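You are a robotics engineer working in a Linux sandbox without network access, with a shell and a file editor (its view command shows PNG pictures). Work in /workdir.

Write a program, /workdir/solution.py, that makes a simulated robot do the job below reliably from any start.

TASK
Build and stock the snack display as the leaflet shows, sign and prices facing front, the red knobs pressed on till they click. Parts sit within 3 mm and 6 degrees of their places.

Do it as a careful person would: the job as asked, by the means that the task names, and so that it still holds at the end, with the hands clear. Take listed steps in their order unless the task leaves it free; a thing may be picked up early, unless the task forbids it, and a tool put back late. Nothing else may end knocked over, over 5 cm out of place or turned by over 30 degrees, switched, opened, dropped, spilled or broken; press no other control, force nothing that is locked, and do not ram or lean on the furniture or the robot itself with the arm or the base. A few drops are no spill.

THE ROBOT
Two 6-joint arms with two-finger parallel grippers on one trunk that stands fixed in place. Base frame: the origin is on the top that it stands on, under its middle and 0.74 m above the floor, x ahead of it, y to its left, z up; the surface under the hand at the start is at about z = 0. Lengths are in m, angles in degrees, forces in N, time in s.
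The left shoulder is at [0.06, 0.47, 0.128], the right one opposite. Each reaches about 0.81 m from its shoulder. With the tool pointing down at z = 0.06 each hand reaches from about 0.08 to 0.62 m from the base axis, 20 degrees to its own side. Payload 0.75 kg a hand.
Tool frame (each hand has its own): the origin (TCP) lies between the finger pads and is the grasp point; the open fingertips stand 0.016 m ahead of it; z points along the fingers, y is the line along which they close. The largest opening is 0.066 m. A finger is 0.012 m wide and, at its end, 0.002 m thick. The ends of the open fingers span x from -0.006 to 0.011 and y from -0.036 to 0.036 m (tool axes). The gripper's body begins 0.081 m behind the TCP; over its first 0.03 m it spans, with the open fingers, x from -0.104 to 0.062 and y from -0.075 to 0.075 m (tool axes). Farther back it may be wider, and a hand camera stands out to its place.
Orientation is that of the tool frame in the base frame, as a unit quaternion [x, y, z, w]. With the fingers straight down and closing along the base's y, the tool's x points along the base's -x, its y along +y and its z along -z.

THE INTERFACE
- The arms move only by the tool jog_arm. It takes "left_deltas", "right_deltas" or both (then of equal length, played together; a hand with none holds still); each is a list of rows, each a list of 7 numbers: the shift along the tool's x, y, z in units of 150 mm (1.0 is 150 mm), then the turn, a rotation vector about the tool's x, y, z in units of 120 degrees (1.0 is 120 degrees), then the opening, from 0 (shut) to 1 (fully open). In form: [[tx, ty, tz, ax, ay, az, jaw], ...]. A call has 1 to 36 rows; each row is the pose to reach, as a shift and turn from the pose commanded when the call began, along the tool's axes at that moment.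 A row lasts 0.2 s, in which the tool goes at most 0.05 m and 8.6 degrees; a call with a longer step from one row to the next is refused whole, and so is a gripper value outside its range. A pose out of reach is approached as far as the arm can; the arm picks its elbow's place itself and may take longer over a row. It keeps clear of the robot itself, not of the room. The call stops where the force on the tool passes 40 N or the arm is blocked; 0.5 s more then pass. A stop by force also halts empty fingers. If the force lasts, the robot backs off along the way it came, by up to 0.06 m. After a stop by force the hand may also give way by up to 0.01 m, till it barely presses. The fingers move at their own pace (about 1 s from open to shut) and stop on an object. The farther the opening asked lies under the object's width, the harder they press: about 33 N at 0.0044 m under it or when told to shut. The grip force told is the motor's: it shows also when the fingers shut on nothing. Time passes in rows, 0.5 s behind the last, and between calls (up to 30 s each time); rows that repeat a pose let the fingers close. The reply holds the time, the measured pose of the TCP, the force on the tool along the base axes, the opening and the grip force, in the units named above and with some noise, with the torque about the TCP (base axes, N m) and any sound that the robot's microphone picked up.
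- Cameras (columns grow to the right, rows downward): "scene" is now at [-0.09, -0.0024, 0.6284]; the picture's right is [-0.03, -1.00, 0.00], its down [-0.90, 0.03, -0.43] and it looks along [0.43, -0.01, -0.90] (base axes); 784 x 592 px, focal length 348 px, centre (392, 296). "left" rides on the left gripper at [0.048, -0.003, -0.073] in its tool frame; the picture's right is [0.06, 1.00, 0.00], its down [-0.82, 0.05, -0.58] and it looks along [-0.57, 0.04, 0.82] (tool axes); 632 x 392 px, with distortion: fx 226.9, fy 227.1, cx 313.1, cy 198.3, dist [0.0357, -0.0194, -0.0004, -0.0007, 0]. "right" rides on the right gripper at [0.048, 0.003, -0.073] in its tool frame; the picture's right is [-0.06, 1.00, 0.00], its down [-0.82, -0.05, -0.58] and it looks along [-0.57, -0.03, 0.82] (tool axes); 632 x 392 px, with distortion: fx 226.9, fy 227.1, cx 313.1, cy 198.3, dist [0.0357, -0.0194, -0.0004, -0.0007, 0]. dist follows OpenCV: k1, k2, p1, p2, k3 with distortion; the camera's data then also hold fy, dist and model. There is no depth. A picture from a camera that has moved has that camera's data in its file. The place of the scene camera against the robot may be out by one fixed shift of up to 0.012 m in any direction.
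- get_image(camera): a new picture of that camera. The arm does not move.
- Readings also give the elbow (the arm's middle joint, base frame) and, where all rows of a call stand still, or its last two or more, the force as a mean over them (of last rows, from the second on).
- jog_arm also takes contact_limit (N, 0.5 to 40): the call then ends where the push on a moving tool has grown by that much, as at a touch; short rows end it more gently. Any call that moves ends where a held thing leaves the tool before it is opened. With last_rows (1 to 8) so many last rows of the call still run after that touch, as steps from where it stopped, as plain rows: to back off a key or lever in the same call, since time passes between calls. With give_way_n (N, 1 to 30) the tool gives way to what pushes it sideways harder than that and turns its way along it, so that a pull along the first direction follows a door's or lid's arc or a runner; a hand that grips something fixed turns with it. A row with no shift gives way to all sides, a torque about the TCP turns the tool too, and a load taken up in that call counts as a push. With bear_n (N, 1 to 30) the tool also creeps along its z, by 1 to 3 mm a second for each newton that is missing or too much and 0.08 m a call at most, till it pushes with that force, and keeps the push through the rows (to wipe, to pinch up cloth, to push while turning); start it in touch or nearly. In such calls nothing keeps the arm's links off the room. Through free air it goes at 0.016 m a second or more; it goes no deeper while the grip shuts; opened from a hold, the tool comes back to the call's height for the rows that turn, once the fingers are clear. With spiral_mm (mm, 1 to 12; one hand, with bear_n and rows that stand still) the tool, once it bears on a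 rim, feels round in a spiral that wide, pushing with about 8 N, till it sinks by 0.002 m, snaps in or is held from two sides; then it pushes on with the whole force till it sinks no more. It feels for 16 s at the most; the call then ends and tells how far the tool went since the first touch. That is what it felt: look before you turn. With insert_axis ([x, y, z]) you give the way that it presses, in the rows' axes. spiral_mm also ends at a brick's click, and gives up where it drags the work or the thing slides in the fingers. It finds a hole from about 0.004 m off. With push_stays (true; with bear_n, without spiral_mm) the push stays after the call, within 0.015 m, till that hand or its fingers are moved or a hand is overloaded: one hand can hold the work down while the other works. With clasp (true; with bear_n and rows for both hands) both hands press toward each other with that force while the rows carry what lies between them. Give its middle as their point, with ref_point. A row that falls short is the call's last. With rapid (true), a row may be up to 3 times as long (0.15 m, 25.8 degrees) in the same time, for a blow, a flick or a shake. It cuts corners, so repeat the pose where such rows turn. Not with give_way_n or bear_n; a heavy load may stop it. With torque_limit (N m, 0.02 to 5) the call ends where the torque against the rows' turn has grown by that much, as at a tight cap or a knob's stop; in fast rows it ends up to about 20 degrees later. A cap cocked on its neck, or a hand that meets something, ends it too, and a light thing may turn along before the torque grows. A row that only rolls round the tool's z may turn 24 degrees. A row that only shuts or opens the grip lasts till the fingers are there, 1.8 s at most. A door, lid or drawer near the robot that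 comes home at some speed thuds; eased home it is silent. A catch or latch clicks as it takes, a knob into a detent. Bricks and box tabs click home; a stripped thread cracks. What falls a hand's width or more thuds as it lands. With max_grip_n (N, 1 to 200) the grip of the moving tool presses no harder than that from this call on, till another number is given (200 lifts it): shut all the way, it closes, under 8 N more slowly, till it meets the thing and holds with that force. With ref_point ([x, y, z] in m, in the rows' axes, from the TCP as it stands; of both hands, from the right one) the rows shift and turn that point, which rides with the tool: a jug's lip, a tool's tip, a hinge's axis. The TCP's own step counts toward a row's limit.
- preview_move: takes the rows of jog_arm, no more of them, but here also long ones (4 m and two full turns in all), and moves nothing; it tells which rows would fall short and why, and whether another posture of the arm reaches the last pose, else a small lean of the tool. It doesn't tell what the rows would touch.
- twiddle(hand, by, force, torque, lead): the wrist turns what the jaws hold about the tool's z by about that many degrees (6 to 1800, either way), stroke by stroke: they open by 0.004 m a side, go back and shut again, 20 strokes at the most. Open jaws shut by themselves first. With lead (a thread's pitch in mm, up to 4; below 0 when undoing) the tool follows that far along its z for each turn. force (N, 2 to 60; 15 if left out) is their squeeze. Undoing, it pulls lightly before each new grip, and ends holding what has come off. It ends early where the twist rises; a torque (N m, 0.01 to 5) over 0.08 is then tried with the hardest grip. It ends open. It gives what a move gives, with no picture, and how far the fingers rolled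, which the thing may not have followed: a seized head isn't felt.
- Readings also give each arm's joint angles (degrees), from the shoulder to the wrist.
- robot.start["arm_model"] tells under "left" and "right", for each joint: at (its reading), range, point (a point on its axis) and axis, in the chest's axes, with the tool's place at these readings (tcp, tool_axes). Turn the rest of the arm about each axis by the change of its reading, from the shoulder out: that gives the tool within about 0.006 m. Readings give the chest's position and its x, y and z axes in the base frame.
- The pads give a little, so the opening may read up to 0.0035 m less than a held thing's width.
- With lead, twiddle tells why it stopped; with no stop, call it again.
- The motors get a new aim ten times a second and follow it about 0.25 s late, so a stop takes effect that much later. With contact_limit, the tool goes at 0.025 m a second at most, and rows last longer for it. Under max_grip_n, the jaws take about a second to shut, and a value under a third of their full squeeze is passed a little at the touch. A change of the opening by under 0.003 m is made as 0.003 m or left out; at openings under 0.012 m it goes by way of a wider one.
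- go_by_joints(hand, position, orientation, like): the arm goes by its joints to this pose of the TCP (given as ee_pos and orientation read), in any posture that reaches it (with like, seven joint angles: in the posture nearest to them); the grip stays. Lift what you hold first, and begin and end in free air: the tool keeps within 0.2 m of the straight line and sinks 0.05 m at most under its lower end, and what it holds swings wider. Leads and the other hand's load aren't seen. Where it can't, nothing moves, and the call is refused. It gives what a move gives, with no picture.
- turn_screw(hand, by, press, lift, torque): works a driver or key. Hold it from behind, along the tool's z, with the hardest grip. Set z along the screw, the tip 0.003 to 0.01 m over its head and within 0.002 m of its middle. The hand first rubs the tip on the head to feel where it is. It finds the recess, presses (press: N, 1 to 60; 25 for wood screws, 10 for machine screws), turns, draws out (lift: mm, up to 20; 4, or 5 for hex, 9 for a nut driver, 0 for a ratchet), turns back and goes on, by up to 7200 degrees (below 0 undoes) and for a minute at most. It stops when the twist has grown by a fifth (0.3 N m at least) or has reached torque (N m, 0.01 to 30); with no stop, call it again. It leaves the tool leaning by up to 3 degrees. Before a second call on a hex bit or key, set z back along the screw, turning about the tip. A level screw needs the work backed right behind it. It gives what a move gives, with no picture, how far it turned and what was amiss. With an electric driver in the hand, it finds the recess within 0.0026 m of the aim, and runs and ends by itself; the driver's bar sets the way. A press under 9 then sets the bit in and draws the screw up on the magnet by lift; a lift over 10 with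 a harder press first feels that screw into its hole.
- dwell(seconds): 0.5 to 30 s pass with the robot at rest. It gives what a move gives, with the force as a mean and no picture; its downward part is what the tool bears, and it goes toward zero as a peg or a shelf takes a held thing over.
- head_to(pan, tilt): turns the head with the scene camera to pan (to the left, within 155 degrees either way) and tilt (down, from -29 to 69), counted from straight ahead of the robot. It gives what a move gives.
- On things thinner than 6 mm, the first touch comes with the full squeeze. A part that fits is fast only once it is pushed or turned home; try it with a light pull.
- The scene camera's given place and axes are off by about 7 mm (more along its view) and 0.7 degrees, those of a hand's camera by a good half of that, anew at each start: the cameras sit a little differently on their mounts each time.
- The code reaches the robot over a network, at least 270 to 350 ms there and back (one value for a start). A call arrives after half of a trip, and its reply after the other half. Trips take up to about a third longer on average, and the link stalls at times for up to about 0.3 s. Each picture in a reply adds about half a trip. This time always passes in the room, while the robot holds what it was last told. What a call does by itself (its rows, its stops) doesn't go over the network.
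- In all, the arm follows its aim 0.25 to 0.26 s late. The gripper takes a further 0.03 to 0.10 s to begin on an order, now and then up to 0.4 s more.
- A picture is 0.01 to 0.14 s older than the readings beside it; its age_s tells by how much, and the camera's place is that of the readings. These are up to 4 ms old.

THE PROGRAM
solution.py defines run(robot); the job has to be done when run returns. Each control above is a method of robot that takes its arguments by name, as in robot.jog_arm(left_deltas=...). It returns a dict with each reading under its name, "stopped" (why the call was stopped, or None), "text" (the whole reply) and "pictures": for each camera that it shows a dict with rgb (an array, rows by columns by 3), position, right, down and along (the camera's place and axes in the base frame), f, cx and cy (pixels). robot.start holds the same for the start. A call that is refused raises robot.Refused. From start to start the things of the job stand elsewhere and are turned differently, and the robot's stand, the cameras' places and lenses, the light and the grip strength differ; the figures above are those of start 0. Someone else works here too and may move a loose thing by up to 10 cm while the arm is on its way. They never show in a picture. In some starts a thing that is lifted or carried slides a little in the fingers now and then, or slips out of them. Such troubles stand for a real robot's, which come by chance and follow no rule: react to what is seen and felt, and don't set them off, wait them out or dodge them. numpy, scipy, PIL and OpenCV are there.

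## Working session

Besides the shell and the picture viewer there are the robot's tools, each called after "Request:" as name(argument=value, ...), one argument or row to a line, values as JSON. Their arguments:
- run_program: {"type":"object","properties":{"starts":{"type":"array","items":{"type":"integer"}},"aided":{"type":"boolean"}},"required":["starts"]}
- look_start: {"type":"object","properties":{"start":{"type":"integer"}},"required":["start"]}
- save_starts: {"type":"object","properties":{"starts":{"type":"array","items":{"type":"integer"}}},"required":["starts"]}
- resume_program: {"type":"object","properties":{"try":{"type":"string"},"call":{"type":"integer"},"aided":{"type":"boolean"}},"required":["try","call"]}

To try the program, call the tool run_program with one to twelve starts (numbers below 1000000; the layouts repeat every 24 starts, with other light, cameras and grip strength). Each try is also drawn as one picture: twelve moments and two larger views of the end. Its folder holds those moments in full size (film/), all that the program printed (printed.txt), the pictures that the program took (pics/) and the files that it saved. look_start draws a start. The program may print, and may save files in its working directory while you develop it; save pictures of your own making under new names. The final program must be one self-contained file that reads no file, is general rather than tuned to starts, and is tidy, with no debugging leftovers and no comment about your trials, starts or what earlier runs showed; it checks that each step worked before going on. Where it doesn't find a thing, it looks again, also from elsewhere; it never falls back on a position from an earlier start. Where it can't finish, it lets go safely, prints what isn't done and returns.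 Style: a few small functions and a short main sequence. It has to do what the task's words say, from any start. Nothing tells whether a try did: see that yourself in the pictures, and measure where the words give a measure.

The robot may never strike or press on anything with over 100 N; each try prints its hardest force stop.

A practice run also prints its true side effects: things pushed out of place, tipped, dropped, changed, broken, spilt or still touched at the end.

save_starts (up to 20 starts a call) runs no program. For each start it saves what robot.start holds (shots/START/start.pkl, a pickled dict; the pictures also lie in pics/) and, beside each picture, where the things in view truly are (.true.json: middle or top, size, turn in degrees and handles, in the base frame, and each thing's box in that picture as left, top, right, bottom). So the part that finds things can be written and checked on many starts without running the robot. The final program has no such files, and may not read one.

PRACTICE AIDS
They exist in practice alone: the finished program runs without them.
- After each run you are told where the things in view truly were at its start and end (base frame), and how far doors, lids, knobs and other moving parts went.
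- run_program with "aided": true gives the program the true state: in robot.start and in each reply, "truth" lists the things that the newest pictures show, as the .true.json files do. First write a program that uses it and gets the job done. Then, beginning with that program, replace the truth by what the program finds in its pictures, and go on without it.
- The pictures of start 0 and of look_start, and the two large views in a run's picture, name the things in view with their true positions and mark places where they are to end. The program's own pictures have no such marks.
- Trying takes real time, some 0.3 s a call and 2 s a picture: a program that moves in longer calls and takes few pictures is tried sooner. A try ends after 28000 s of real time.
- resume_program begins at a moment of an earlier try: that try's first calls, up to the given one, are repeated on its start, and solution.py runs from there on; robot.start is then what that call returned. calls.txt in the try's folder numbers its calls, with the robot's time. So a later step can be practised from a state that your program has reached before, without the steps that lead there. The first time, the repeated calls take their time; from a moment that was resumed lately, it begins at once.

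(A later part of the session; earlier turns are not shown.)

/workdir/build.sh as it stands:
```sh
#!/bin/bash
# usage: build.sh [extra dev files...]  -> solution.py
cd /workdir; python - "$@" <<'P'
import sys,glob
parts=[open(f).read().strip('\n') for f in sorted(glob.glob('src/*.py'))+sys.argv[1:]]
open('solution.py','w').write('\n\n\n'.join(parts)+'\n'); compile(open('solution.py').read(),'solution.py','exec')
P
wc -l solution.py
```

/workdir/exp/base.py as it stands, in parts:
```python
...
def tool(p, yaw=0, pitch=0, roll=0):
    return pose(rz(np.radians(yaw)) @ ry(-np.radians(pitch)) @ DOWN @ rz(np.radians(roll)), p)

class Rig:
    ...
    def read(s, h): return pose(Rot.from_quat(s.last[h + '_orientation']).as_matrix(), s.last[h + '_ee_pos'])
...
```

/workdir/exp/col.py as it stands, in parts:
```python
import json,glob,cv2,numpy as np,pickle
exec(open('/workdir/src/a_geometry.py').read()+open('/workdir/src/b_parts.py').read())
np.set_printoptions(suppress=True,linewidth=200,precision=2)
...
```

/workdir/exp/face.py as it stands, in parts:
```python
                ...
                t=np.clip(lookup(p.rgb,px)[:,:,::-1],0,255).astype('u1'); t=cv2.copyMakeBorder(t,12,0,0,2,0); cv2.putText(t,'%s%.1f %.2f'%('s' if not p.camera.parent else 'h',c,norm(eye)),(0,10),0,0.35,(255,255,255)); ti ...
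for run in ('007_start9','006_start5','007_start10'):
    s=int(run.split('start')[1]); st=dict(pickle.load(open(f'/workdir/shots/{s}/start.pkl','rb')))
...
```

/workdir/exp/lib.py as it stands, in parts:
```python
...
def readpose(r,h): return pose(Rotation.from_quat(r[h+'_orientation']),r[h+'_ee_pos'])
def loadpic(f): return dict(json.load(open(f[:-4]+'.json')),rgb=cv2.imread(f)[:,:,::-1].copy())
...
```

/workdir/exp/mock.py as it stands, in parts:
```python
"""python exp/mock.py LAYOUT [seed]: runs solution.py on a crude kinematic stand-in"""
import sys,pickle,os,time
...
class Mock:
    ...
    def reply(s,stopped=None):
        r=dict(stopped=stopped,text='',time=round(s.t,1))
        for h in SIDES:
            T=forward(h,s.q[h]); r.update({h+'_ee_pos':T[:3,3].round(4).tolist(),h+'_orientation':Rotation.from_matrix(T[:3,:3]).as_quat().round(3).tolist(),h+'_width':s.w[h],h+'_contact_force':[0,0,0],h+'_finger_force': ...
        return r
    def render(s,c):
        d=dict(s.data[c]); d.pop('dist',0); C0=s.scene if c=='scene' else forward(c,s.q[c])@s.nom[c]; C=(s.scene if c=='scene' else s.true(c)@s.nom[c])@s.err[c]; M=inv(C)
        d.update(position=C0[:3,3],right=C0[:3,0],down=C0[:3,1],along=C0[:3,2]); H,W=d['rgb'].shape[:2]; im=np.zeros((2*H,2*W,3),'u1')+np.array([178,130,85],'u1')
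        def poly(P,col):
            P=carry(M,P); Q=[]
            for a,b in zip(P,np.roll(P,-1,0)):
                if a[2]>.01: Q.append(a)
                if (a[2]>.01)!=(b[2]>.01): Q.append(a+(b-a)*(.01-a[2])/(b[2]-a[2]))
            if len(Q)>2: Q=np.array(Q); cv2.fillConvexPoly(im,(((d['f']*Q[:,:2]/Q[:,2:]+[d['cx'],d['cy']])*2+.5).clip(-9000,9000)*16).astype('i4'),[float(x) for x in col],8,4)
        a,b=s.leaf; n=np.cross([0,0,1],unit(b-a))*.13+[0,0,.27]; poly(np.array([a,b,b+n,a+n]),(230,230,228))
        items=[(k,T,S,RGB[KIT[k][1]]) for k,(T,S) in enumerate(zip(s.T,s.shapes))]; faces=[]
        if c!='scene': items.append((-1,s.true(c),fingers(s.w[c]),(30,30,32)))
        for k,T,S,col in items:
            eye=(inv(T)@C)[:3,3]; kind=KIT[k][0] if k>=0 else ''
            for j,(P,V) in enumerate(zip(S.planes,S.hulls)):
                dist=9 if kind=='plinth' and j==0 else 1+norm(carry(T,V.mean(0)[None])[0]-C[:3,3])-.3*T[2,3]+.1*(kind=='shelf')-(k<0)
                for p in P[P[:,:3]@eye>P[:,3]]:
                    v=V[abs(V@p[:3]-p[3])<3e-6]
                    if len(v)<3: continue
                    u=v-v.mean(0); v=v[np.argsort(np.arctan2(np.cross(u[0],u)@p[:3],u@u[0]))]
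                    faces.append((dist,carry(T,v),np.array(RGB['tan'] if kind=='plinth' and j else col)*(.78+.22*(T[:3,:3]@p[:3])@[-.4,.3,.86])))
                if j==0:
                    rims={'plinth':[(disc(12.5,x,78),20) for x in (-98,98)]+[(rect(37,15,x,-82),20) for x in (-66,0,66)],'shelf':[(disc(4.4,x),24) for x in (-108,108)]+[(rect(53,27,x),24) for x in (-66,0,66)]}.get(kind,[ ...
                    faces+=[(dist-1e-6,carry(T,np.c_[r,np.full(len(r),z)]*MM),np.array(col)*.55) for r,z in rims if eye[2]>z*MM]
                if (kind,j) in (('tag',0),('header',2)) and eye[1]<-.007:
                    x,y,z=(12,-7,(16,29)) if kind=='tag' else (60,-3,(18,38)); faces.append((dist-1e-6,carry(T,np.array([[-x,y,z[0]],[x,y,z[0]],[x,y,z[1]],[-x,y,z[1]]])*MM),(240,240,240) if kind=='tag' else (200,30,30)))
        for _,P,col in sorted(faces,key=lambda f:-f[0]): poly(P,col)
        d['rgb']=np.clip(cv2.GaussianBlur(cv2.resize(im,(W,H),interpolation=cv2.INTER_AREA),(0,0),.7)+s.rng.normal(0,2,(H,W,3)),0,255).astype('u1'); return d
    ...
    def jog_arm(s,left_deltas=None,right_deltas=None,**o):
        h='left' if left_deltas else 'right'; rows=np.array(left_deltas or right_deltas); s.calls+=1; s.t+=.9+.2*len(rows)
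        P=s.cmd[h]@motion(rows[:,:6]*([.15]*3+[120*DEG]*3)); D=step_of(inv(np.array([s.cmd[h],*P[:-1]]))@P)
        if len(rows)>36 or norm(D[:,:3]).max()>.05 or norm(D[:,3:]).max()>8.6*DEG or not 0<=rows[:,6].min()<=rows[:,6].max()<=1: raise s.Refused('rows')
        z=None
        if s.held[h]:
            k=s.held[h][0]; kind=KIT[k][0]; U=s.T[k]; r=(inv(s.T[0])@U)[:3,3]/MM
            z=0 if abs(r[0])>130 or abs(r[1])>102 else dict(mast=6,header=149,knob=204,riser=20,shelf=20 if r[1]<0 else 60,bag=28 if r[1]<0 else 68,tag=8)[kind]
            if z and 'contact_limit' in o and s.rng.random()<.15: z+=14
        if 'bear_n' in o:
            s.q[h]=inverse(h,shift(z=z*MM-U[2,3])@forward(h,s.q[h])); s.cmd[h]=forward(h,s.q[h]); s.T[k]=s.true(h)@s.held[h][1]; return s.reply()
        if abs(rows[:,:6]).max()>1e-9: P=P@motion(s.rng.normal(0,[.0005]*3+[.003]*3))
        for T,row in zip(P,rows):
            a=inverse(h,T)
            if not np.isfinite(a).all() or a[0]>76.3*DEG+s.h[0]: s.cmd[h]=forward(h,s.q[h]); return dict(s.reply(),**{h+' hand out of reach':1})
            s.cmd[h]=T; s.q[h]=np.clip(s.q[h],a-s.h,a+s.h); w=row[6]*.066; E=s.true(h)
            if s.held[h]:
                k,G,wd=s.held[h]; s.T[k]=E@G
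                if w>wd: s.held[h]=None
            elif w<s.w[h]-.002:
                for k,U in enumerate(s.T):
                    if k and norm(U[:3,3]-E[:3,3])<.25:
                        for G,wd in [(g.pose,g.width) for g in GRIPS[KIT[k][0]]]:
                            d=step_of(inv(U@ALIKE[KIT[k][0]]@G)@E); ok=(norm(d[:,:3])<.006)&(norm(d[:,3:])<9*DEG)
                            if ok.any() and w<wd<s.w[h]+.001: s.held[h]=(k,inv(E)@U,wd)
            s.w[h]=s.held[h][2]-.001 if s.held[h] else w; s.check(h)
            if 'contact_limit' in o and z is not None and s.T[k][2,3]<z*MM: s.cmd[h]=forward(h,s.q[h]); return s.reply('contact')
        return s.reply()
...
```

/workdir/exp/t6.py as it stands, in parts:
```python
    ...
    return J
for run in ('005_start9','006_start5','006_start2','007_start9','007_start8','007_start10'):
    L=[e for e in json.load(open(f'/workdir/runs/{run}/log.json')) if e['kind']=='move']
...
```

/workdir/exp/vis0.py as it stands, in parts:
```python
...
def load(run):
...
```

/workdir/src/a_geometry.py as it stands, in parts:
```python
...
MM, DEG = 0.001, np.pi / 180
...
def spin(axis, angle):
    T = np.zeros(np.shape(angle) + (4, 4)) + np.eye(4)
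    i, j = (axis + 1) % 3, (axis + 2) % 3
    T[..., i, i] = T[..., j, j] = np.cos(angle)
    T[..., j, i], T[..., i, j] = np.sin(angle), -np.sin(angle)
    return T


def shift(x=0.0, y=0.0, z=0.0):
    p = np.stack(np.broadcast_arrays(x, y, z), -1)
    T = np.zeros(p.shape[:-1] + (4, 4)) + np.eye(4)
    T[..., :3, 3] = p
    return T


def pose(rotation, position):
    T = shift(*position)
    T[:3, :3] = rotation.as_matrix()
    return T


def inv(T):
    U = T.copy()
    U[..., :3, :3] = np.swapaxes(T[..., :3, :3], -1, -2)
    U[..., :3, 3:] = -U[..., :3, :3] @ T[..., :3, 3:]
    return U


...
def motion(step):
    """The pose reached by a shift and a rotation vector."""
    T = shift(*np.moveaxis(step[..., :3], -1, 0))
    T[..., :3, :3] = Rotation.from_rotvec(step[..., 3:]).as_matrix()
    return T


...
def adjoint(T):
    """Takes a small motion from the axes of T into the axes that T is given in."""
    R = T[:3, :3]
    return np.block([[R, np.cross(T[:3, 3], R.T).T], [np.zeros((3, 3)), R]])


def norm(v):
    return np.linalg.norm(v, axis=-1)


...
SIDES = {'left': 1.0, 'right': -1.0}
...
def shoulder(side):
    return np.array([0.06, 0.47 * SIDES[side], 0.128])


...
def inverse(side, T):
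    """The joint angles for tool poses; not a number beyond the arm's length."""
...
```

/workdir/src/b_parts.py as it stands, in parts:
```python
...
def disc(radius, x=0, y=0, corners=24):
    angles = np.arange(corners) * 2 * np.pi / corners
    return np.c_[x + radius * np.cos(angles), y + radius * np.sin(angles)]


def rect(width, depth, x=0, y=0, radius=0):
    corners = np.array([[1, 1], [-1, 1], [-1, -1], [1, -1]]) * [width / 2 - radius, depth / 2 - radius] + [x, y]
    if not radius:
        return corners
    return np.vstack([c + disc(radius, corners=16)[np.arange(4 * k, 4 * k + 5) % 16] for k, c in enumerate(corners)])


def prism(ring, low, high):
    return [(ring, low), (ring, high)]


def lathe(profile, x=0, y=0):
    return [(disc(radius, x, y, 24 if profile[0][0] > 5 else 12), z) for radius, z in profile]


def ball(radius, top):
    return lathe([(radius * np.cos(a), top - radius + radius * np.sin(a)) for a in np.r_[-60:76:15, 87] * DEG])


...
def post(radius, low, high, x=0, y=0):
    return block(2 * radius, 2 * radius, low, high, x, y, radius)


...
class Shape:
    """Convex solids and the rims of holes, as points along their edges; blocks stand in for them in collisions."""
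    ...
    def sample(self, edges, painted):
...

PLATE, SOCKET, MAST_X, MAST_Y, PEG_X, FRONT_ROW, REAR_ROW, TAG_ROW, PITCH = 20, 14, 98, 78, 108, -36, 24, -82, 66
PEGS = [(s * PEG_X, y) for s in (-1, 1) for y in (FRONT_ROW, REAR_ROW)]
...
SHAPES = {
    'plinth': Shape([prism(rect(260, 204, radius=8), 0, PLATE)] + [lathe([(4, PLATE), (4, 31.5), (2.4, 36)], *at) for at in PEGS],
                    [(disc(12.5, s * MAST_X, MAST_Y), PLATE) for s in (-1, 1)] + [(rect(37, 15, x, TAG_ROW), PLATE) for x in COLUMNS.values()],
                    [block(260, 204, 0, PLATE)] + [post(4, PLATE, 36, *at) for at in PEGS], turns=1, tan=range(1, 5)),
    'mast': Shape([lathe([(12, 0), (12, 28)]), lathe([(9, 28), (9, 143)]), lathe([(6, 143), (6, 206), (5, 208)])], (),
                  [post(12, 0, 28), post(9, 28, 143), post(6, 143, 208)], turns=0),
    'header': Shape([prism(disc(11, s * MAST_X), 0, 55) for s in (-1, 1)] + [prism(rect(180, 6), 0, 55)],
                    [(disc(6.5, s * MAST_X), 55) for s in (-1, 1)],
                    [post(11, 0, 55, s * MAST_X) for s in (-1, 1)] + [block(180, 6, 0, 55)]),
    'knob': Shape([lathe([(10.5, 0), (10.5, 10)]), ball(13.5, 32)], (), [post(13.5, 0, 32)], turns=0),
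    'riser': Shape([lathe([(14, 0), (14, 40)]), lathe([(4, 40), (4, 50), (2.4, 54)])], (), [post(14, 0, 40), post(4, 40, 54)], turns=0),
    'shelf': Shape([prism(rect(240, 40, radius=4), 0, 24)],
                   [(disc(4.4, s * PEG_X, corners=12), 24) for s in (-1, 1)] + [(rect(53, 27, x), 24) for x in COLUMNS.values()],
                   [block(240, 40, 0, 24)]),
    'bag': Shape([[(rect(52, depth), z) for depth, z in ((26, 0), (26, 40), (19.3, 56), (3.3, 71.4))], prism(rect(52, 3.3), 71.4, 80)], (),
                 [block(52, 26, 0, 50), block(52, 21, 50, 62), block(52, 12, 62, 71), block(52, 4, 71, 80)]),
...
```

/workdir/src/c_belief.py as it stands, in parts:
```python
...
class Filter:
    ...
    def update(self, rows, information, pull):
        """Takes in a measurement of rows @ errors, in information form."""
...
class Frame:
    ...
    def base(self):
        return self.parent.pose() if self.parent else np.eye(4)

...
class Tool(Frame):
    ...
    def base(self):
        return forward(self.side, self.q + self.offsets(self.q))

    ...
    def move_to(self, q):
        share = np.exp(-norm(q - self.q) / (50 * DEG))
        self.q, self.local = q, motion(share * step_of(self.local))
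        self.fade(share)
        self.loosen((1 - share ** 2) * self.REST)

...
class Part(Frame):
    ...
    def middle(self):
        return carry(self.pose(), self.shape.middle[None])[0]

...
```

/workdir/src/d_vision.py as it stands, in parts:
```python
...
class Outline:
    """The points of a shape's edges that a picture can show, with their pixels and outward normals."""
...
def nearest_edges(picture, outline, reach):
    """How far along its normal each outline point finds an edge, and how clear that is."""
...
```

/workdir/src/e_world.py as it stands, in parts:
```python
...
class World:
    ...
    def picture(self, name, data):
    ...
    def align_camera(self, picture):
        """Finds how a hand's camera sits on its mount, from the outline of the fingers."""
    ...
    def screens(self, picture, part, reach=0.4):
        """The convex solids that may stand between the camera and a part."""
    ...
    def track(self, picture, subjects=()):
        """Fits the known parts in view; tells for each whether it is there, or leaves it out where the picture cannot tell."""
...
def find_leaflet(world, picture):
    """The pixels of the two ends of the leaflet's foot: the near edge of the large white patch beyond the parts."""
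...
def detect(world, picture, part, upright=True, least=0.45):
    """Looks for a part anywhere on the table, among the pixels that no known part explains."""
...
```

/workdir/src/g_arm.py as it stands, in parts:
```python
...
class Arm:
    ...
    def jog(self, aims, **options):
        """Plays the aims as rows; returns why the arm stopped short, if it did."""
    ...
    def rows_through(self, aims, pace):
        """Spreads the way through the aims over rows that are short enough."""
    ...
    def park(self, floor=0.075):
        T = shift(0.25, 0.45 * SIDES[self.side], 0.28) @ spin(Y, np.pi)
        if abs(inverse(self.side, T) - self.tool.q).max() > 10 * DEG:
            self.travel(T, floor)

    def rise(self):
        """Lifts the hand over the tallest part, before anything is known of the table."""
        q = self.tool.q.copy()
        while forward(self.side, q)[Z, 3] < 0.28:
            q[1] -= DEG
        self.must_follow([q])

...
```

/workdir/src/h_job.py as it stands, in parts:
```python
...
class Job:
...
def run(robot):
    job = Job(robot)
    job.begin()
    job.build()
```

View /workdir/v/a.jpg

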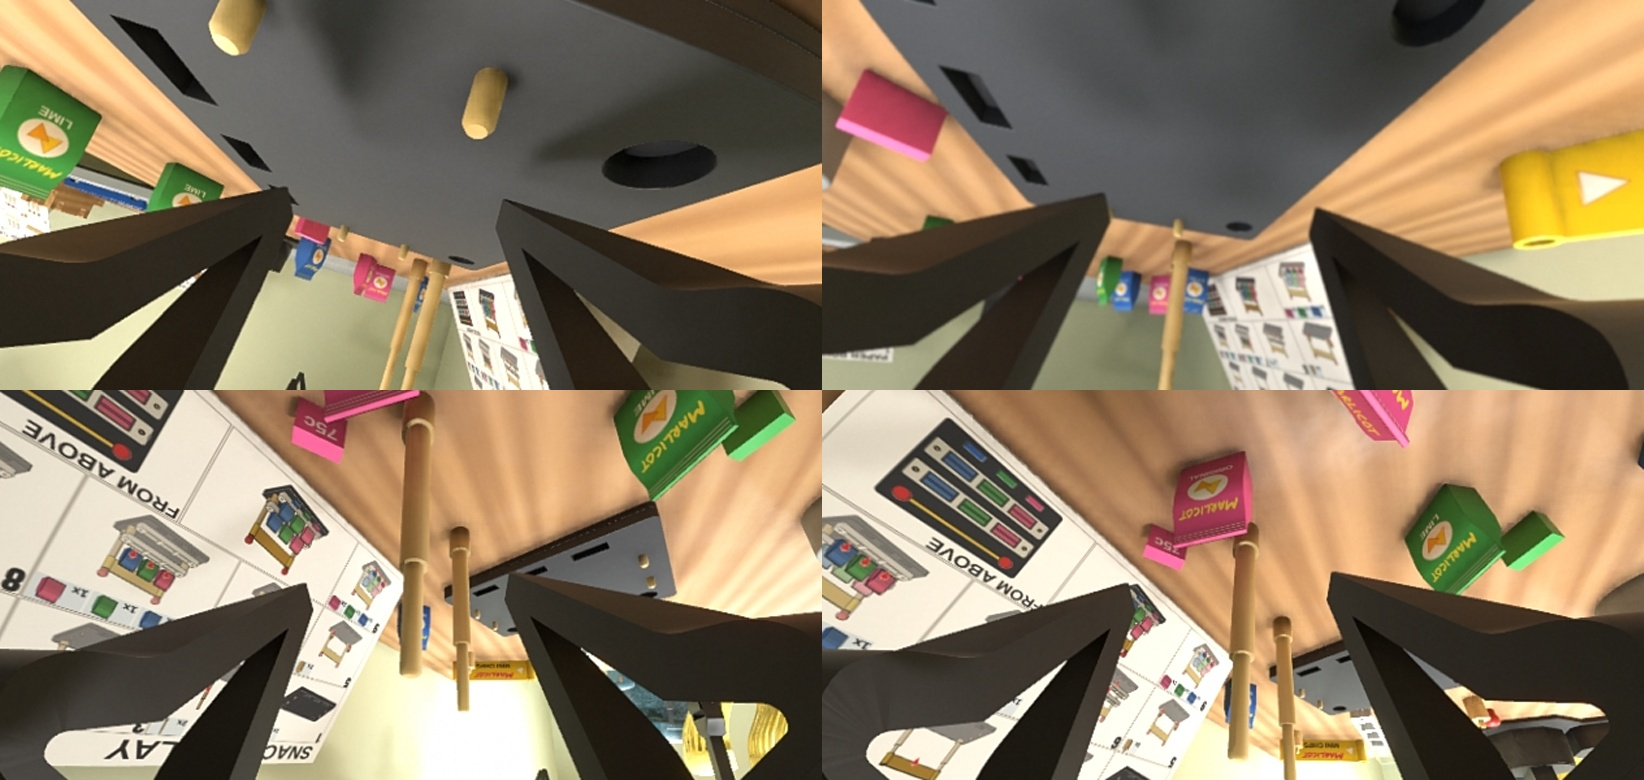

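```bash
cd /workdir; cat exp/trk.py; cat exp/lib.py; ls runs/005_start9 runs/007_start8; python - <<'P'
import cv2,numpy as np,glob
def g(d,n): return cv2.imread(glob.glob(f'runs/{d}/pics/{n}_*.png')[0])
a=g('007_start8','012'); b=g('007_start8','009')
def z(i,x0,y0,x1,y1,k): return cv2.resize(i[y0:y1,x0:x1],None,fx=k,fy=k,interpolation=cv2.INTER_CUBIC)
A=z(a,290,0,400,260,4); B=z(a,400,60,540,190,8)
A=np.clip(A,0,255); B=np.clip(B.astype(float)**0.7*5.3,0,255).astype('u1')
cv2.imwrite('v/a.jpg',np.hstack([A,B]))
P
```

```text
exec(open('/workdir/exp/lib.py').read())
run=sys.argv[1]; s=int(run.split('start')[1]); show=[int(a) for a in sys.argv[2:]]
st=dict(pickle.load(open(f'/workdir/shots/{s}/start.pkl','rb')))
st['pictures']={c:loadpic(f'/workdir/runs/{run}/pics/000_{c}.png') for c in ('scene','left','right')}
w=World({h:inverse(h,readpose(st,h)) for h in SIDES},st['pictures'])
p=w.picture('scene',st['pictures']['scene']); foot=find_leaflet(p)
if foot is not None: w.leaflet_foot=(p,foot)
for a in w.parts:
    detect(w,p,a)
    if a.known and a.mark<0.5: a.known=False
print([str(a) for a in w.parts if not a.known])
ims=[]
for i,(e,f) in enumerate(looks(run)):
    if e['tag']=='finger': continue
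    h=e['cam']; t0=time.time()
    if h!='scene': w.widths[h]=e['read'][h+'_width']
    p=w.picture(h,loadpic(f)); o=[]
    todo=[]
    for a in w.known():
        M,_,cov=w.belief.relation(a,p.camera); O=Outline(p,a.shape,M,w.screens(p,a))
        if len(O)>=20 and len(O)/O.whole>0.25: todo.append((len(O),a))
    for n,a in sorted(todo,key=lambda x:-x[0]):
        ft=w.fit(p,a)
        if not ft.count: continue
        ok=ft.quality>0.35 and ft.surprise<30
        o.append(f"{a}[n{ft.count} e{ft.edges:.2f} p{ft.paint:.2f} s{ft.surprise:.0f} d{norm(ft.step[:3])/MM:.1f}{'' if ok else ' X'}]")
        if ok: w.accept(p,a,ft)
    print(i,e['tag'],h,'%.1fs'%(time.time()-t0),*o)
    if i in show: ims.append(overlay(w,p))
for h in SIDES: print(h,mount(w.cameras[h]),w.tools[h].faults/DEG)
print(mount(w.cameras['scene']))
for a in w.known():
    T=[t for t in truth_of(s) if kind_of(t['name'])==(a.kind,a.colour)]
    if T:
        t=min(T,key=lambda t:norm(a.middle()[:2]-t['centre'][:2])); print(a,((a.middle()[:2]-t['centre'][:2])*1000).round(0),end='; ')
if ims: cv2.imwrite('/workdir/v/a.jpg',np.vstack([np.hstack(ims[i:i+2]) for i in range(0,len(ims),2)]),[1,90])
import json,glob,pickle,time,sys
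for f in sorted(glob.glob('/workdir/src/[a-y]_*.py')): exec(compile(open(f).read(),f,'exec'))
np.set_printoptions(suppress=True,linewidth=200,precision=2)
def kind_of(n):
    k='shelf' if 'shelf' in n else 'knob' if 'knob' in n else [k for k in SHAPES if k in n][0]
    return k,{'plinth':'black','header':'yellow','shelf':'white','mast':'tan','riser':'tan','knob':'red'}.get(k,n.split()[0])
def readpose(r,h): return pose(Rotation.from_quat(r[h+'_orientation']),r[h+'_ee_pos'])
def loadpic(f): return dict(json.load(open(f[:-4]+'.json')),rgb=cv2.imread(f)[:,:,::-1].copy())
def truth_of(s):
    T={}
    for c in ('scene','left','right'):
        for t in json.load(open(f'/workdir/shots/{s%24}/pics/000_{c}.true.json'))['things']: T[(t['name'],tuple(t['centre']))]=t
    return list(T.values())
def overlay(w,p,parts=None,k=1):
    im=cv2.resize(np.clip(p.rgb[:,:,::-1],0,255).astype('u1'),None,fx=k,fy=k,interpolation=cv2.INTER_CUBIC)
    for a in parts or w.known():
        for u in Outline(p,a.shape,inv(p.camera.pose())@a.pose(),w.screens(p,a)).pixels: cv2.circle(im,tuple(np.round((u+.5)*k-.5).astype(int)),0 if k<3 else 1,(255,255,0) if a.colour!='white' else (255,0,0),-1)
    return im
def looks(run):
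    L=json.load(open(f'/workdir/runs/{run}/log.json')); F=[f for f in sorted(glob.glob(f'/workdir/runs/{run}/pics/*.png')) if '/000_' not in f]
    return list(zip([e for e in L if e['kind']=='look'],F))
def world_of(s):
    st=pickle.load(open(f'/workdir/shots/{s}/start.pkl','rb')); return World({h:inverse(h,readpose(st,h)) for h in SIDES},st['pictures']),st
def mount(c): x=step_of(inv(c.nominal)@c.local); return np.r_[x[:3]/MM,x[3:]/DEG].round(1)
runs/005_start9:
calls.txt
film
film.png
log.json
pics
printed.txt
solution.py

runs/007_start8:
calls.txt
film
film.png
log.json
pics
printed.txt
solution.py
```

View /workdir/v/a.jpg

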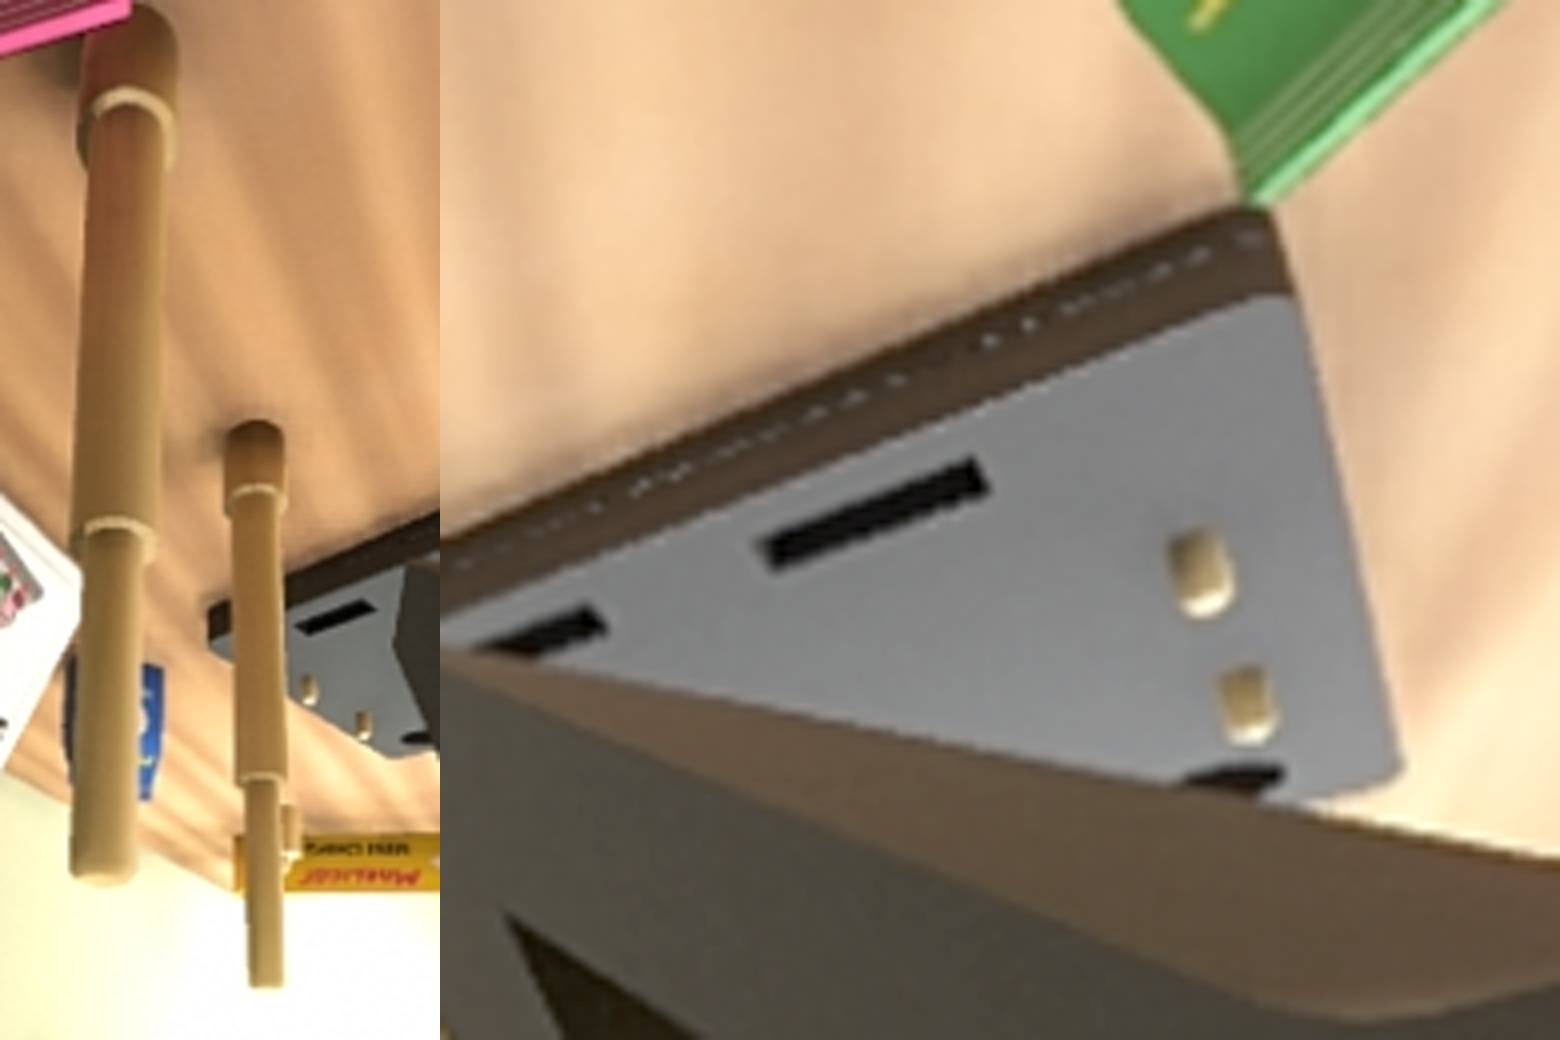

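```bash
cd /workdir; cat > exp/bun.py <<'E'
"""joint bundle of part geometry"""
exec(open('/workdir/exp/lib.py').read())
from scipy.spatial import cKDTree
G=dict(plate=22,pbot=0,pegr=4,pegc=32,pegt=2.4,mx=98,my=78,px=108,fr=-36,rr=24,tr=-82,pitch=66,sock=12.5,sw=37,sd=15,
 foot=28,sh=143,shr=9,pinr=6,footr=12,mtop=208, tube=11,hole=6.5,board=6,blo=0,bhi=55,hx=98, neck=10.5,neckh=10,ballr=13.5, rh=40,rr2=14,
 hr=4.4,pw=53,pd=27,shh=24, b0=26,b1=26,z1=40,b2=19.3,b3=3.3,z3=71.4,bw=52, tw=36,td=14,th=32)
def make(g):
    g=type('g',(),g); pegs=[(s*g.px,y) for s in(-1,1) for y in (g.fr,g.rr)]; cols=(-g.pitch,0,g.pitch); B=lambda k:SHAPES0[k].blocks
    return dict(plinth=Shape([prism(rect(260,204,radius=8),g.pbot,g.plate)]+[lathe([(g.pegr,g.plate),(g.pegr,g.pegc),(g.pegt,36)],*at) for at in pegs],
        [(disc(g.sock,s*g.mx,g.my),g.plate) for s in(-1,1)]+[(rect(g.sw,g.sd,x,g.tr),g.plate) for x in cols],B('plinth'),turns=1,tan=range(1,5)),
      mast=Shape([lathe([(g.footr,0),(g.footr,g.foot)]),lathe([(g.shr,g.foot),(g.shr,g.sh)]),lathe([(g.pinr,g.sh),(g.pinr,g.mtop)])],(),B('mast'),turns=0),
      header=Shape([prism(disc(g.tube,s*g.hx),0,55) for s in(-1,1)]+[prism(rect(180,g.board),g.blo,g.bhi)],[(disc(g.hole,s*g.hx),55) for s in(-1,1)],B('header')),
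      knob=Shape([lathe([(g.neck,0),(g.neck,g.neckh)]),ball(g.ballr,32)],(),B('knob'),turns=0),
      riser=Shape([lathe([(g.rr2,0),(g.rr2,g.rh)]),lathe([(4,g.rh),(4,50),(2.4,54)])],(),B('riser'),turns=0),
      shelf=Shape([prism(rect(240,40,radius=4),0,g.shh)],[(disc(g.hr,s*108,corners=12),g.shh) for s in(-1,1)]+[(rect(g.pw,g.pd,x),g.shh) for x in (-66,0,66)],B('shelf')),
      bag=Shape([[(rect(g.bw,d),z) for d,z in((g.b0,0),(g.b1,g.z1),(g.b2,56),(g.b3,g.z3))],prism(rect(g.bw,g.b3),g.z3,80)],(),B('bag')),
      tag=Shape([prism(rect(g.tw,g.td),0,g.th)],(),B('tag')))
SHAPES0=dict(SHAPES); SHAPES.update(make(G))
def collect(run,upto=999):
    s=int(run.split('start')[1]); st=dict(pickle.load(open(f'/workdir/shots/{s}/start.pkl','rb')))
    st['pictures']={c:loadpic(f'/workdir/runs/{run}/pics/000_{c}.png') for c in ('scene','left','right')}
    w=World({h:inverse(h,readpose(st,h)) for h in SIDES},st['pictures'])
    for h in SIDES: w.align_camera(w.picture(h,st['pictures'][h]))
    F=[f for f in sorted(glob.glob(f'/workdir/runs/{run}/pics/*.png')) if '/000_' not in f][:upto]
    d=st['pictures']['scene']
    if run[:3]>'007': d=loadpic(F.pop(0)); [w.tools[h].move_to(inverse(h,shift(.25,.45*SIDES[h],.28)@spin(Y,np.pi))) for h in SIDES]
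    p=w.picture('scene',d)
    for a in w.parts:
        if detect(w,p,a) and a.mark<.5: a.known=False
        if not w.leaflet_foot and (foot:=find_leaflet(w,p)) is not None: w.leaflet_foot=p,foot
    out=[]
    for f in F:
        h=f.split('_')[-1][:-4]; d=loadpic(f)
        if h=='scene' or d['along'][2]>0.1: continue
        p=w.picture(h,d); w.print_vote=lambda *a:0; v=w.track(p)
        parts=[a for a in v if v[a] and norm(a.middle()-p.camera.pose()[:3,3])<.33]
        if parts: out.append(dict(p=p,C=p.camera.pose(),parts=parts,scr={a:w.screens(p,a) for a in parts},swell=0))
    return out
pics=[]
for r,u in [('005_start9',99),('006_start5',7),('006_start2',99),('007_start8',99),('007_start9',99),('007_start10',99),('015_start0',8),('015_start9',8),('014_start0',8),('014_start9',8)]: pics+=collect(r,u)
parts=list({a for e in pics for a in e['parts']}); T={}
for a in parts: P=a.pose(); T[a]=shift(*P[:2,3])@spin(Z,np.arctan2(P[1,0],P[0,0]))
print(len(pics),len(parts)); keys=list(G); nG=len(keys); sample=Shape.sample
for it,reach in enumerate([4,3,3,2,2,2,2]):
    counts=[]
    def s1(self,edges,painted): counts.append(edges.copy()); sample(self,edges,painted)
    Shape.sample=s1; S=make(G); base=dict(zip(S,counts)); dS={k:[] for k in S}
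    for key in keys:
        counts=[]; Shape.sample=lambda self,e,p:(counts.append(e.copy()),setattr(self,'points',np.zeros((1,3))))[0]; make(dict(G,**{key:G[key]+.01}))
        for k,e in zip(S,counts):
            b=base[k]; n=np.ceil(norm(b[:,1]-b[:,0])/(1.5*MM)).astype(int); i=np.repeat(np.arange(len(b)),n); sh=np.concatenate([(np.arange(m)+.5)/m for m in n])[:,None]
            d=(e-b)/.01; dS[k].append(d[i,0]*(1-sh)+d[i,1]*sh)
    Shape.sample=sample; dS={k:np.array(v) for k,v in dS.items()}; tree={k:cKDTree(s.points) for k,s in S.items()}
    N=nG+3*len(parts)+7*len(pics); H=np.diag(np.r_[[.3]*nG,[1e3,1e3,10]*len(parts),[1e3]*3+[30]*3+[4]+([1e3]*3+[30]*3+[4])*(len(pics)-1)]); b=np.zeros(N); ss=0;nn=0
    for j,e in enumerate(pics):
        c0=nG+3*len(parts)+7*j; b[c0+6]-=4*e['swell']
        for a in e['parts']:
            sh=S[a.kind]; sh.turns,t=1,sh.turns; M=inv(e['C'])@T[a]; O=Outline(e['p'],sh,M,e['scr'][a]); sh.turns=t
            if len(O)<10: continue
            r,cl=nearest_edges(e['p'],O,reach); r=r-e['swell']*O.outer; W=cl/(1+(r/(.4*reach))**2)**2; i=tree[a.kind].query(O.points)[1]; p0=nG+3*parts.index(a)
            J=np.c_[(dS[a.kind][:,i]*O.slopes[:,:3]).sum(-1).T,O.slopes[:,[0,1,5]]*[1,1,t>0],-O.slopes@adjoint(inv(M)),O.outer]; idx=np.r_[:nG,p0:p0+3,c0:c0+7]
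            H[np.ix_(idx,idx)]+=(J.T*W)@J; b[idx]+=(J.T*W)@r; ss+=(W*r*r).sum(); nn+=W.sum()
    x=np.linalg.solve(H,b)
    for k,v in zip(keys,x): G[k]+=v
    for k,a in enumerate(parts): d=x[nG+3*k:][:3]; T[a]=T[a]@motion(np.r_[d[:2],0,0,0,d[2]])
    for j,e in enumerate(pics): d=x[nG+3*len(parts)+7*j:][:7]; e['C']=e['C']@motion(d[:6]); e['swell']+=d[6]
    print(it,'rms',np.sqrt(ss/nn),nn,'plate',G['plate'],'swell',np.mean([e['swell'] for e in pics]))
sd=np.sqrt(np.diag(np.linalg.inv(H)))*.6
print(*['%s %.2f±%.2f;'%(k,G[k],s) for k,s in zip(keys,sd)])
E
export OMP_NUM_THREADS=1; time python exp/bun.py
```

```text
91 61
0 rms 0.7365436839607978 24997.840154850703 plate 21.826915805364344 swell -0.028363103858875655
1 rms 0.39609541668815007 31213.467585011647 plate 21.78700885788593 swell -0.03884357795024485
2 rms 0.3397716864678251 34066.411610710755 plate 21.768849837388462 swell -0.04925227570479325
3 rms 0.2525901846561072 32135.952999335143 plate 21.7643937562429 swell -0.0483465710147216
4 rms 0.24769181501050294 32712.063085333753 plate 21.755953868393135 swell -0.04833603728634641
5 rms 0.2452499346758208 33025.579599066376 plate 21.740035856768852 swell -0.0464309616228261
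6 rms 0.24339827845325637 33283.427914712636 plate 21.736549721415166 swell -0.04650426001099685
plate 21.74±0.03; pbot 2.34±0.08; pegr 3.95±0.01; pegc 33.70±0.11; pegt 2.95±0.02; mx 97.97±0.02; my 77.92±0.03; px 108.17±0.02; fr -36.15±0.02; rr 23.93±0.03; tr -81.96±0.01; pitch 65.95±0.02; sock 12.58±0.01; sw 37.16±0.03; sd 15.19±0.02; foot 28.99±0.08; sh 142.89±0.08; shr 9.08±0.02; pinr 6.03±0.02; footr 12.11±0.03; mtop 208.72±0.15; tube 11.00±1.10; hole 6.50±1.10; board 6.00±1.10; blo 0.00±1.10; bhi 55.00±1.10; hx 98.00±1.10; neck 10.89±0.05; neckh 11.08±0.11; ballr 13.43±0.03; rh 39.29±0.05; rr2 13.96±0.02; hr 4.32±0.06; pw 53.39±0.06; pd 27.17±0.05; shh 23.19±0.06; b0 25.66±0.08; b1 26.18±0.08; z1 40.86±0.31; b2 18.88±0.11; b3 2.80±0.03; z3 71.01±0.03; bw 51.91±0.05; tw 36.06±0.05; td 13.98±0.03; th 30.93±0.05;
real	1m45.642s
user	1m43.538s
sys	0m3.532s
```

```bash
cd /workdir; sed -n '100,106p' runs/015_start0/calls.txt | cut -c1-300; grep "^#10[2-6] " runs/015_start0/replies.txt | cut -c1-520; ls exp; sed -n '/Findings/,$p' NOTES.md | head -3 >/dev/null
```

```text
100 243.7 s jog_arm
101 244.0 s get_image
102 246.4 s jog_arm
103 247.9 s jog_arm
104 249.9 s jog_arm
105 251.5 s jog_arm
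106 253.2 s jog_arm
#102 jog_arm {'left_deltas': 3} {'stopped': None, 'time': 246.4, 'left_ee_pos': [0.4215, -0.0205, 0.2516], 'left_orientation': [-0.656, 0.687, -0.253, -0.186], 'left_contact_force': [6.9, -7.9, 4.3], 'left_ft_torque': [0.03, 0.04, -0.02], 'left_width': 0.0048, 'left_finger_force': 32.7, 'left_joint angles': [47.1, 33.7, 0.0, 43.3, 21.3, 73.0, 133.6], 'left_elbow': [0.207, 0.3119, 0.344], 'right_ee_pos': [0.2509, -0.438, 0.2816], 'right_orientation': [0.003, 0.999, 0.054, 0.008], 'right_contact_force': [0.3, -0.6, 0
#103 jog_arm {'left_deltas': 3} {'stopped': None, 'time': 247.9, 'left_ee_pos': [0.4217, -0.0183, 0.2507], 'left_orientation': [-0.657, 0.685, -0.254, -0.184], 'left_contact_force': [6.8, -7.5, 4.1], 'left_ft_torque': [0.04, 0.05, -0.03], 'left_width': 0.0048, 'left_finger_force': 33.0, 'left_joint angles': [47.0, 33.0, 0.0, 44.7, 21.1, 72.2, 133.6], 'left_elbow': [0.2051, 0.314, 0.3471], 'right_ee_pos': [0.2509, -0.438, 0.2816], 'right_orientation': [0.003, 0.999, 0.054, 0.008], 'right_contact_force': [1.4, -0.5, 
#104 jog_arm {'left_deltas': 7, 'contact_limit': 8} {'stopped': "stopped in row 4 (left hand): the force on the tool changed by as much as was asked; the commanded pose now lies on the row's line, as far along as the tool got", 'time': 249.9, 'left_ee_pos': [0.4239, -0.0181, 0.2552], 'left_orientation': [-0.655, 0.685, -0.26, -0.184], 'left_contact_force': [-2.9, 2.2, -2.2], 'left_ft_torque': [-0.06, -0.08, 0.06], 'left_width': 0.0048, 'left_finger_force': 33.2, 'left_joint angles': [46.8, 33.0, 0.0, 44.0, 21.3, 72
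#105 jog_arm {'left_deltas': 4} {'stopped': None, 'time': 251.5, 'left_ee_pos': [0.4246, -0.0182, 0.254], 'left_orientation': [-0.656, 0.686, -0.256, -0.184], 'left_contact_force': [-3.6, 3.7, -2.8], 'left_ft_torque': [-0.03, -0.03, 0.03], 'left_width': 0.0048, 'left_finger_force': 33.0, 'left_joint angles': [46.8, 33.7, 0.0, 42.8, 21.1, 73.1, 133.6], 'left_elbow': [0.2079, 0.312, 0.3438], 'right_ee_pos': [0.2508, -0.438, 0.2815], 'right_orientation': [0.003, 0.999, 0.054, 0.008], 'right_contact_force': [-0.1, 0.2,
#106 jog_arm {'left_deltas': 4} {'stopped': None, 'time': 253.2, 'left_ee_pos': [0.421, -0.0202, 0.2556], 'left_orientation': [-0.656, 0.686, -0.255, -0.184], 'left_contact_force': [4.5, -4.9, 3.1], 'left_ft_torque': [0.2, 0.08, -0.03], 'left_width': 0.0048, 'left_finger_force': 32.5, 'left_joint angles': [47.2, 33.7, 0.0, 42.6, 21.0, 73.4, 134.0], 'left_elbow': [0.2069, 0.3119, 0.345], 'right_ee_pos': [0.2508, -0.438, 0.2815], 'right_orientation': [0.003, 0.999, 0.054, 0.008], 'right_contact_force': [-0.6, -0.7, -
base.py
bun.py
col.pkl
col.py
col2.py
det.py
dyn.py
e1.py
e2.py
e3.py
e4.py
e5.py
face.py
fing.py
keep.npz
keep.py
keep2.py
keep3.py
lay.py
layouts.pkl
leaf.py
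lib.py
mklay.py
mock.py
pl.pkl
plan.py
rep.py
s1.py
s2.py
s3.py
sheet.py
st.py
t1.py
t2.py
t3.py
t4.py
t5.py
t6.py
t7.py
tint.py
trk.py
vis0.py
why.py
```

```bash
cd /workdir; python - <<'P'
s=open('src/b_parts.py').read()
s=s.replace("PITCH = 20, 14, 98,","PITCH = 22, 12, 98,")
s=s.replace("prism(rect(260, 204, radius=8), 0, PLATE)] + [lathe([(4, PLATE), (4, 31.5), (2.4, 36)]","prism(rect(260, 204, radius=8), 2, PLATE)] + [lathe([(4, PLATE), (4, 33.5), (2.9, 36)]")
s=s.replace("disc(12.5, s * MAST_X","disc(12.6, s * MAST_X").replace("rect(37, 15, x","rect(37.2, 15.2, x").replace("rect(53, 27, x)","rect(53.2, 27.2, x)")
s=s.replace("lathe([(12, 0), (12, 28)]), lathe([(9, 28), (9, 143)]), lathe([(6, 143), (6, 206), (5, 208)])","lathe([(12, 0), (12, 29)]), lathe([(9, 29), (9, 142.5)]), lathe([(6, 142.5), (6, 208)])")
s=s.replace("post(12, 0, 28), post(9, 28, 143)","post(12, 0, 29), post(9, 29, 143)")
s=s.replace("lathe([(10.5, 0), (10.5, 10)])","lathe([(11, 0), (11, 11)])").replace("(4, 40), (4, 50), (2.4, 54)","(4, 40), (4, 51.5), (2.9, 54)")
s=s.replace("((26, 0), (26, 40), (19.3, 56), (3.3, 71.4))], prism(rect(52, 3.3), 71.4, 80)","((26, 0), (26, 41), (19, 56), (3, 71))], prism(rect(52, 3), 71, 80)").replace("disc(6.5, s * MAST_X)","disc(6.6, s * MAST_X)")
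open('src/b_parts.py','w').write(s)
s=open('exp/mock.py').read()
s=s.replace("dict(mast=6,header=149,knob=204,riser=20,shelf=20 if r[1]<0 else 60,bag=28 if r[1]<0 else 68,tag=8)","dict(mast=10,header=152.5,knob=208,riser=22,shelf=22 if r[1]<0 else 62,bag=30 if r[1]<0 else 70,tag=10)").replace("x,78),20)","x,78),22)").replace("x,-82),20)","x,-82),22)")
open('exp/mock.py','w').write(s)
P
cat > dev/steps.py <<'E'
import pickle
def run(robot):
    job = Job(robot); rec = []
    for arm in job.arms.values(): arm.rise()
    job.arms['right'].park(0.22); arm = job.arms['left']
    def move(q, rows, tag):
        a0, q0 = arm.aim.copy(), arm.tool.q.copy()
        r = arm.jog(np.linspace(a0, q, rows + 1)[1:])
        rec.append(dict(tag=tag, a0=a0, a1=q, q0=q0, q1=arm.tool.q.copy(), t=arm.reply['time'], rows=rows, F=arm.reply['left_contact_force'], stop=r, J=arm.reply['left_joint angles']))
    for k, (x, y, z, lean) in enumerate([(0.42, 0.0, 0.27, 35), (0.25, 0.1, 0.27, 0), (0.3, -0.06, 0.25, 40), (0.15, 0.2, 0.26, -10)]):
        d = np.array([x, y]) - shoulder('left')[:2]
        T = shift(x, y, z) @ spin(Z, np.arctan2(d[1], d[0])) @ spin(Y, np.pi - lean * DEG)
        a0, q0 = arm.aim.copy(), arm.tool.q.copy(); arm.jog(arm.rows_through([inverse('left', T)], 1))
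        for mode, roll, rows in [('v1', 0, 1), ('r1', 4, 1), ('v3', 0, 3), ('r3', 4, 3)]:
            P = lambda i: shift(x, y, z - 0.04 - i * 2.5 * MM) @ spin(Y, (i - 4) * roll * DEG) @ shift(-x, -y, 0.04 - z) @ T
            Q = [inverse('left', P(i)) for i in range(-2, 9)]; way = np.sign(Q[6] - Q[4])
            n = len(arm.rows_through([Q[0]], 1)); move(Q[0], n + 1, f'{k} back')
            for i, q in enumerate(Q[2:]): move(q + way * arm.SLACK, rows + (i == 0), f'{k} {mode} {i}')
    pickle.dump(rec, open('rec.pkl', 'wb'))
E
./build.sh dev/steps.py; export OMP_NUM_THREADS=1; python exp/mock.py 3 | tail -3
```

```text
1573 solution.pyTraceback (most recent call last):
  File "/workdir/exp/mock.py", line 90, in <module>
    m=Mock(int(sys.argv[1]),int(sys.argv[2]) if len(sys.argv)>2 else 0); os.makedirs('/tmp/mock',exist_ok=True); os.chdir('/tmp/mock'); t0=time.time(); run(m)
                                                                                                                                                        ~~~^^^
  File "solution.py", line 1571, in run
  File "solution.py", line 1563, in move
KeyError: 'left_joint angles'
```

```bash
cd /workdir; sed -i "s/J=arm.reply\['left_joint angles'\]/J=arm.reply.get('left_joint angles')/" dev/steps.py; ./build.sh dev/steps.py; export OMP_NUM_THREADS=1; python exp/mock.py 3 | tail -3
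```

```text
1573 solution.py
MOCK sim 232 s, 167 calls, 0 pictures, cpu 1 s
```

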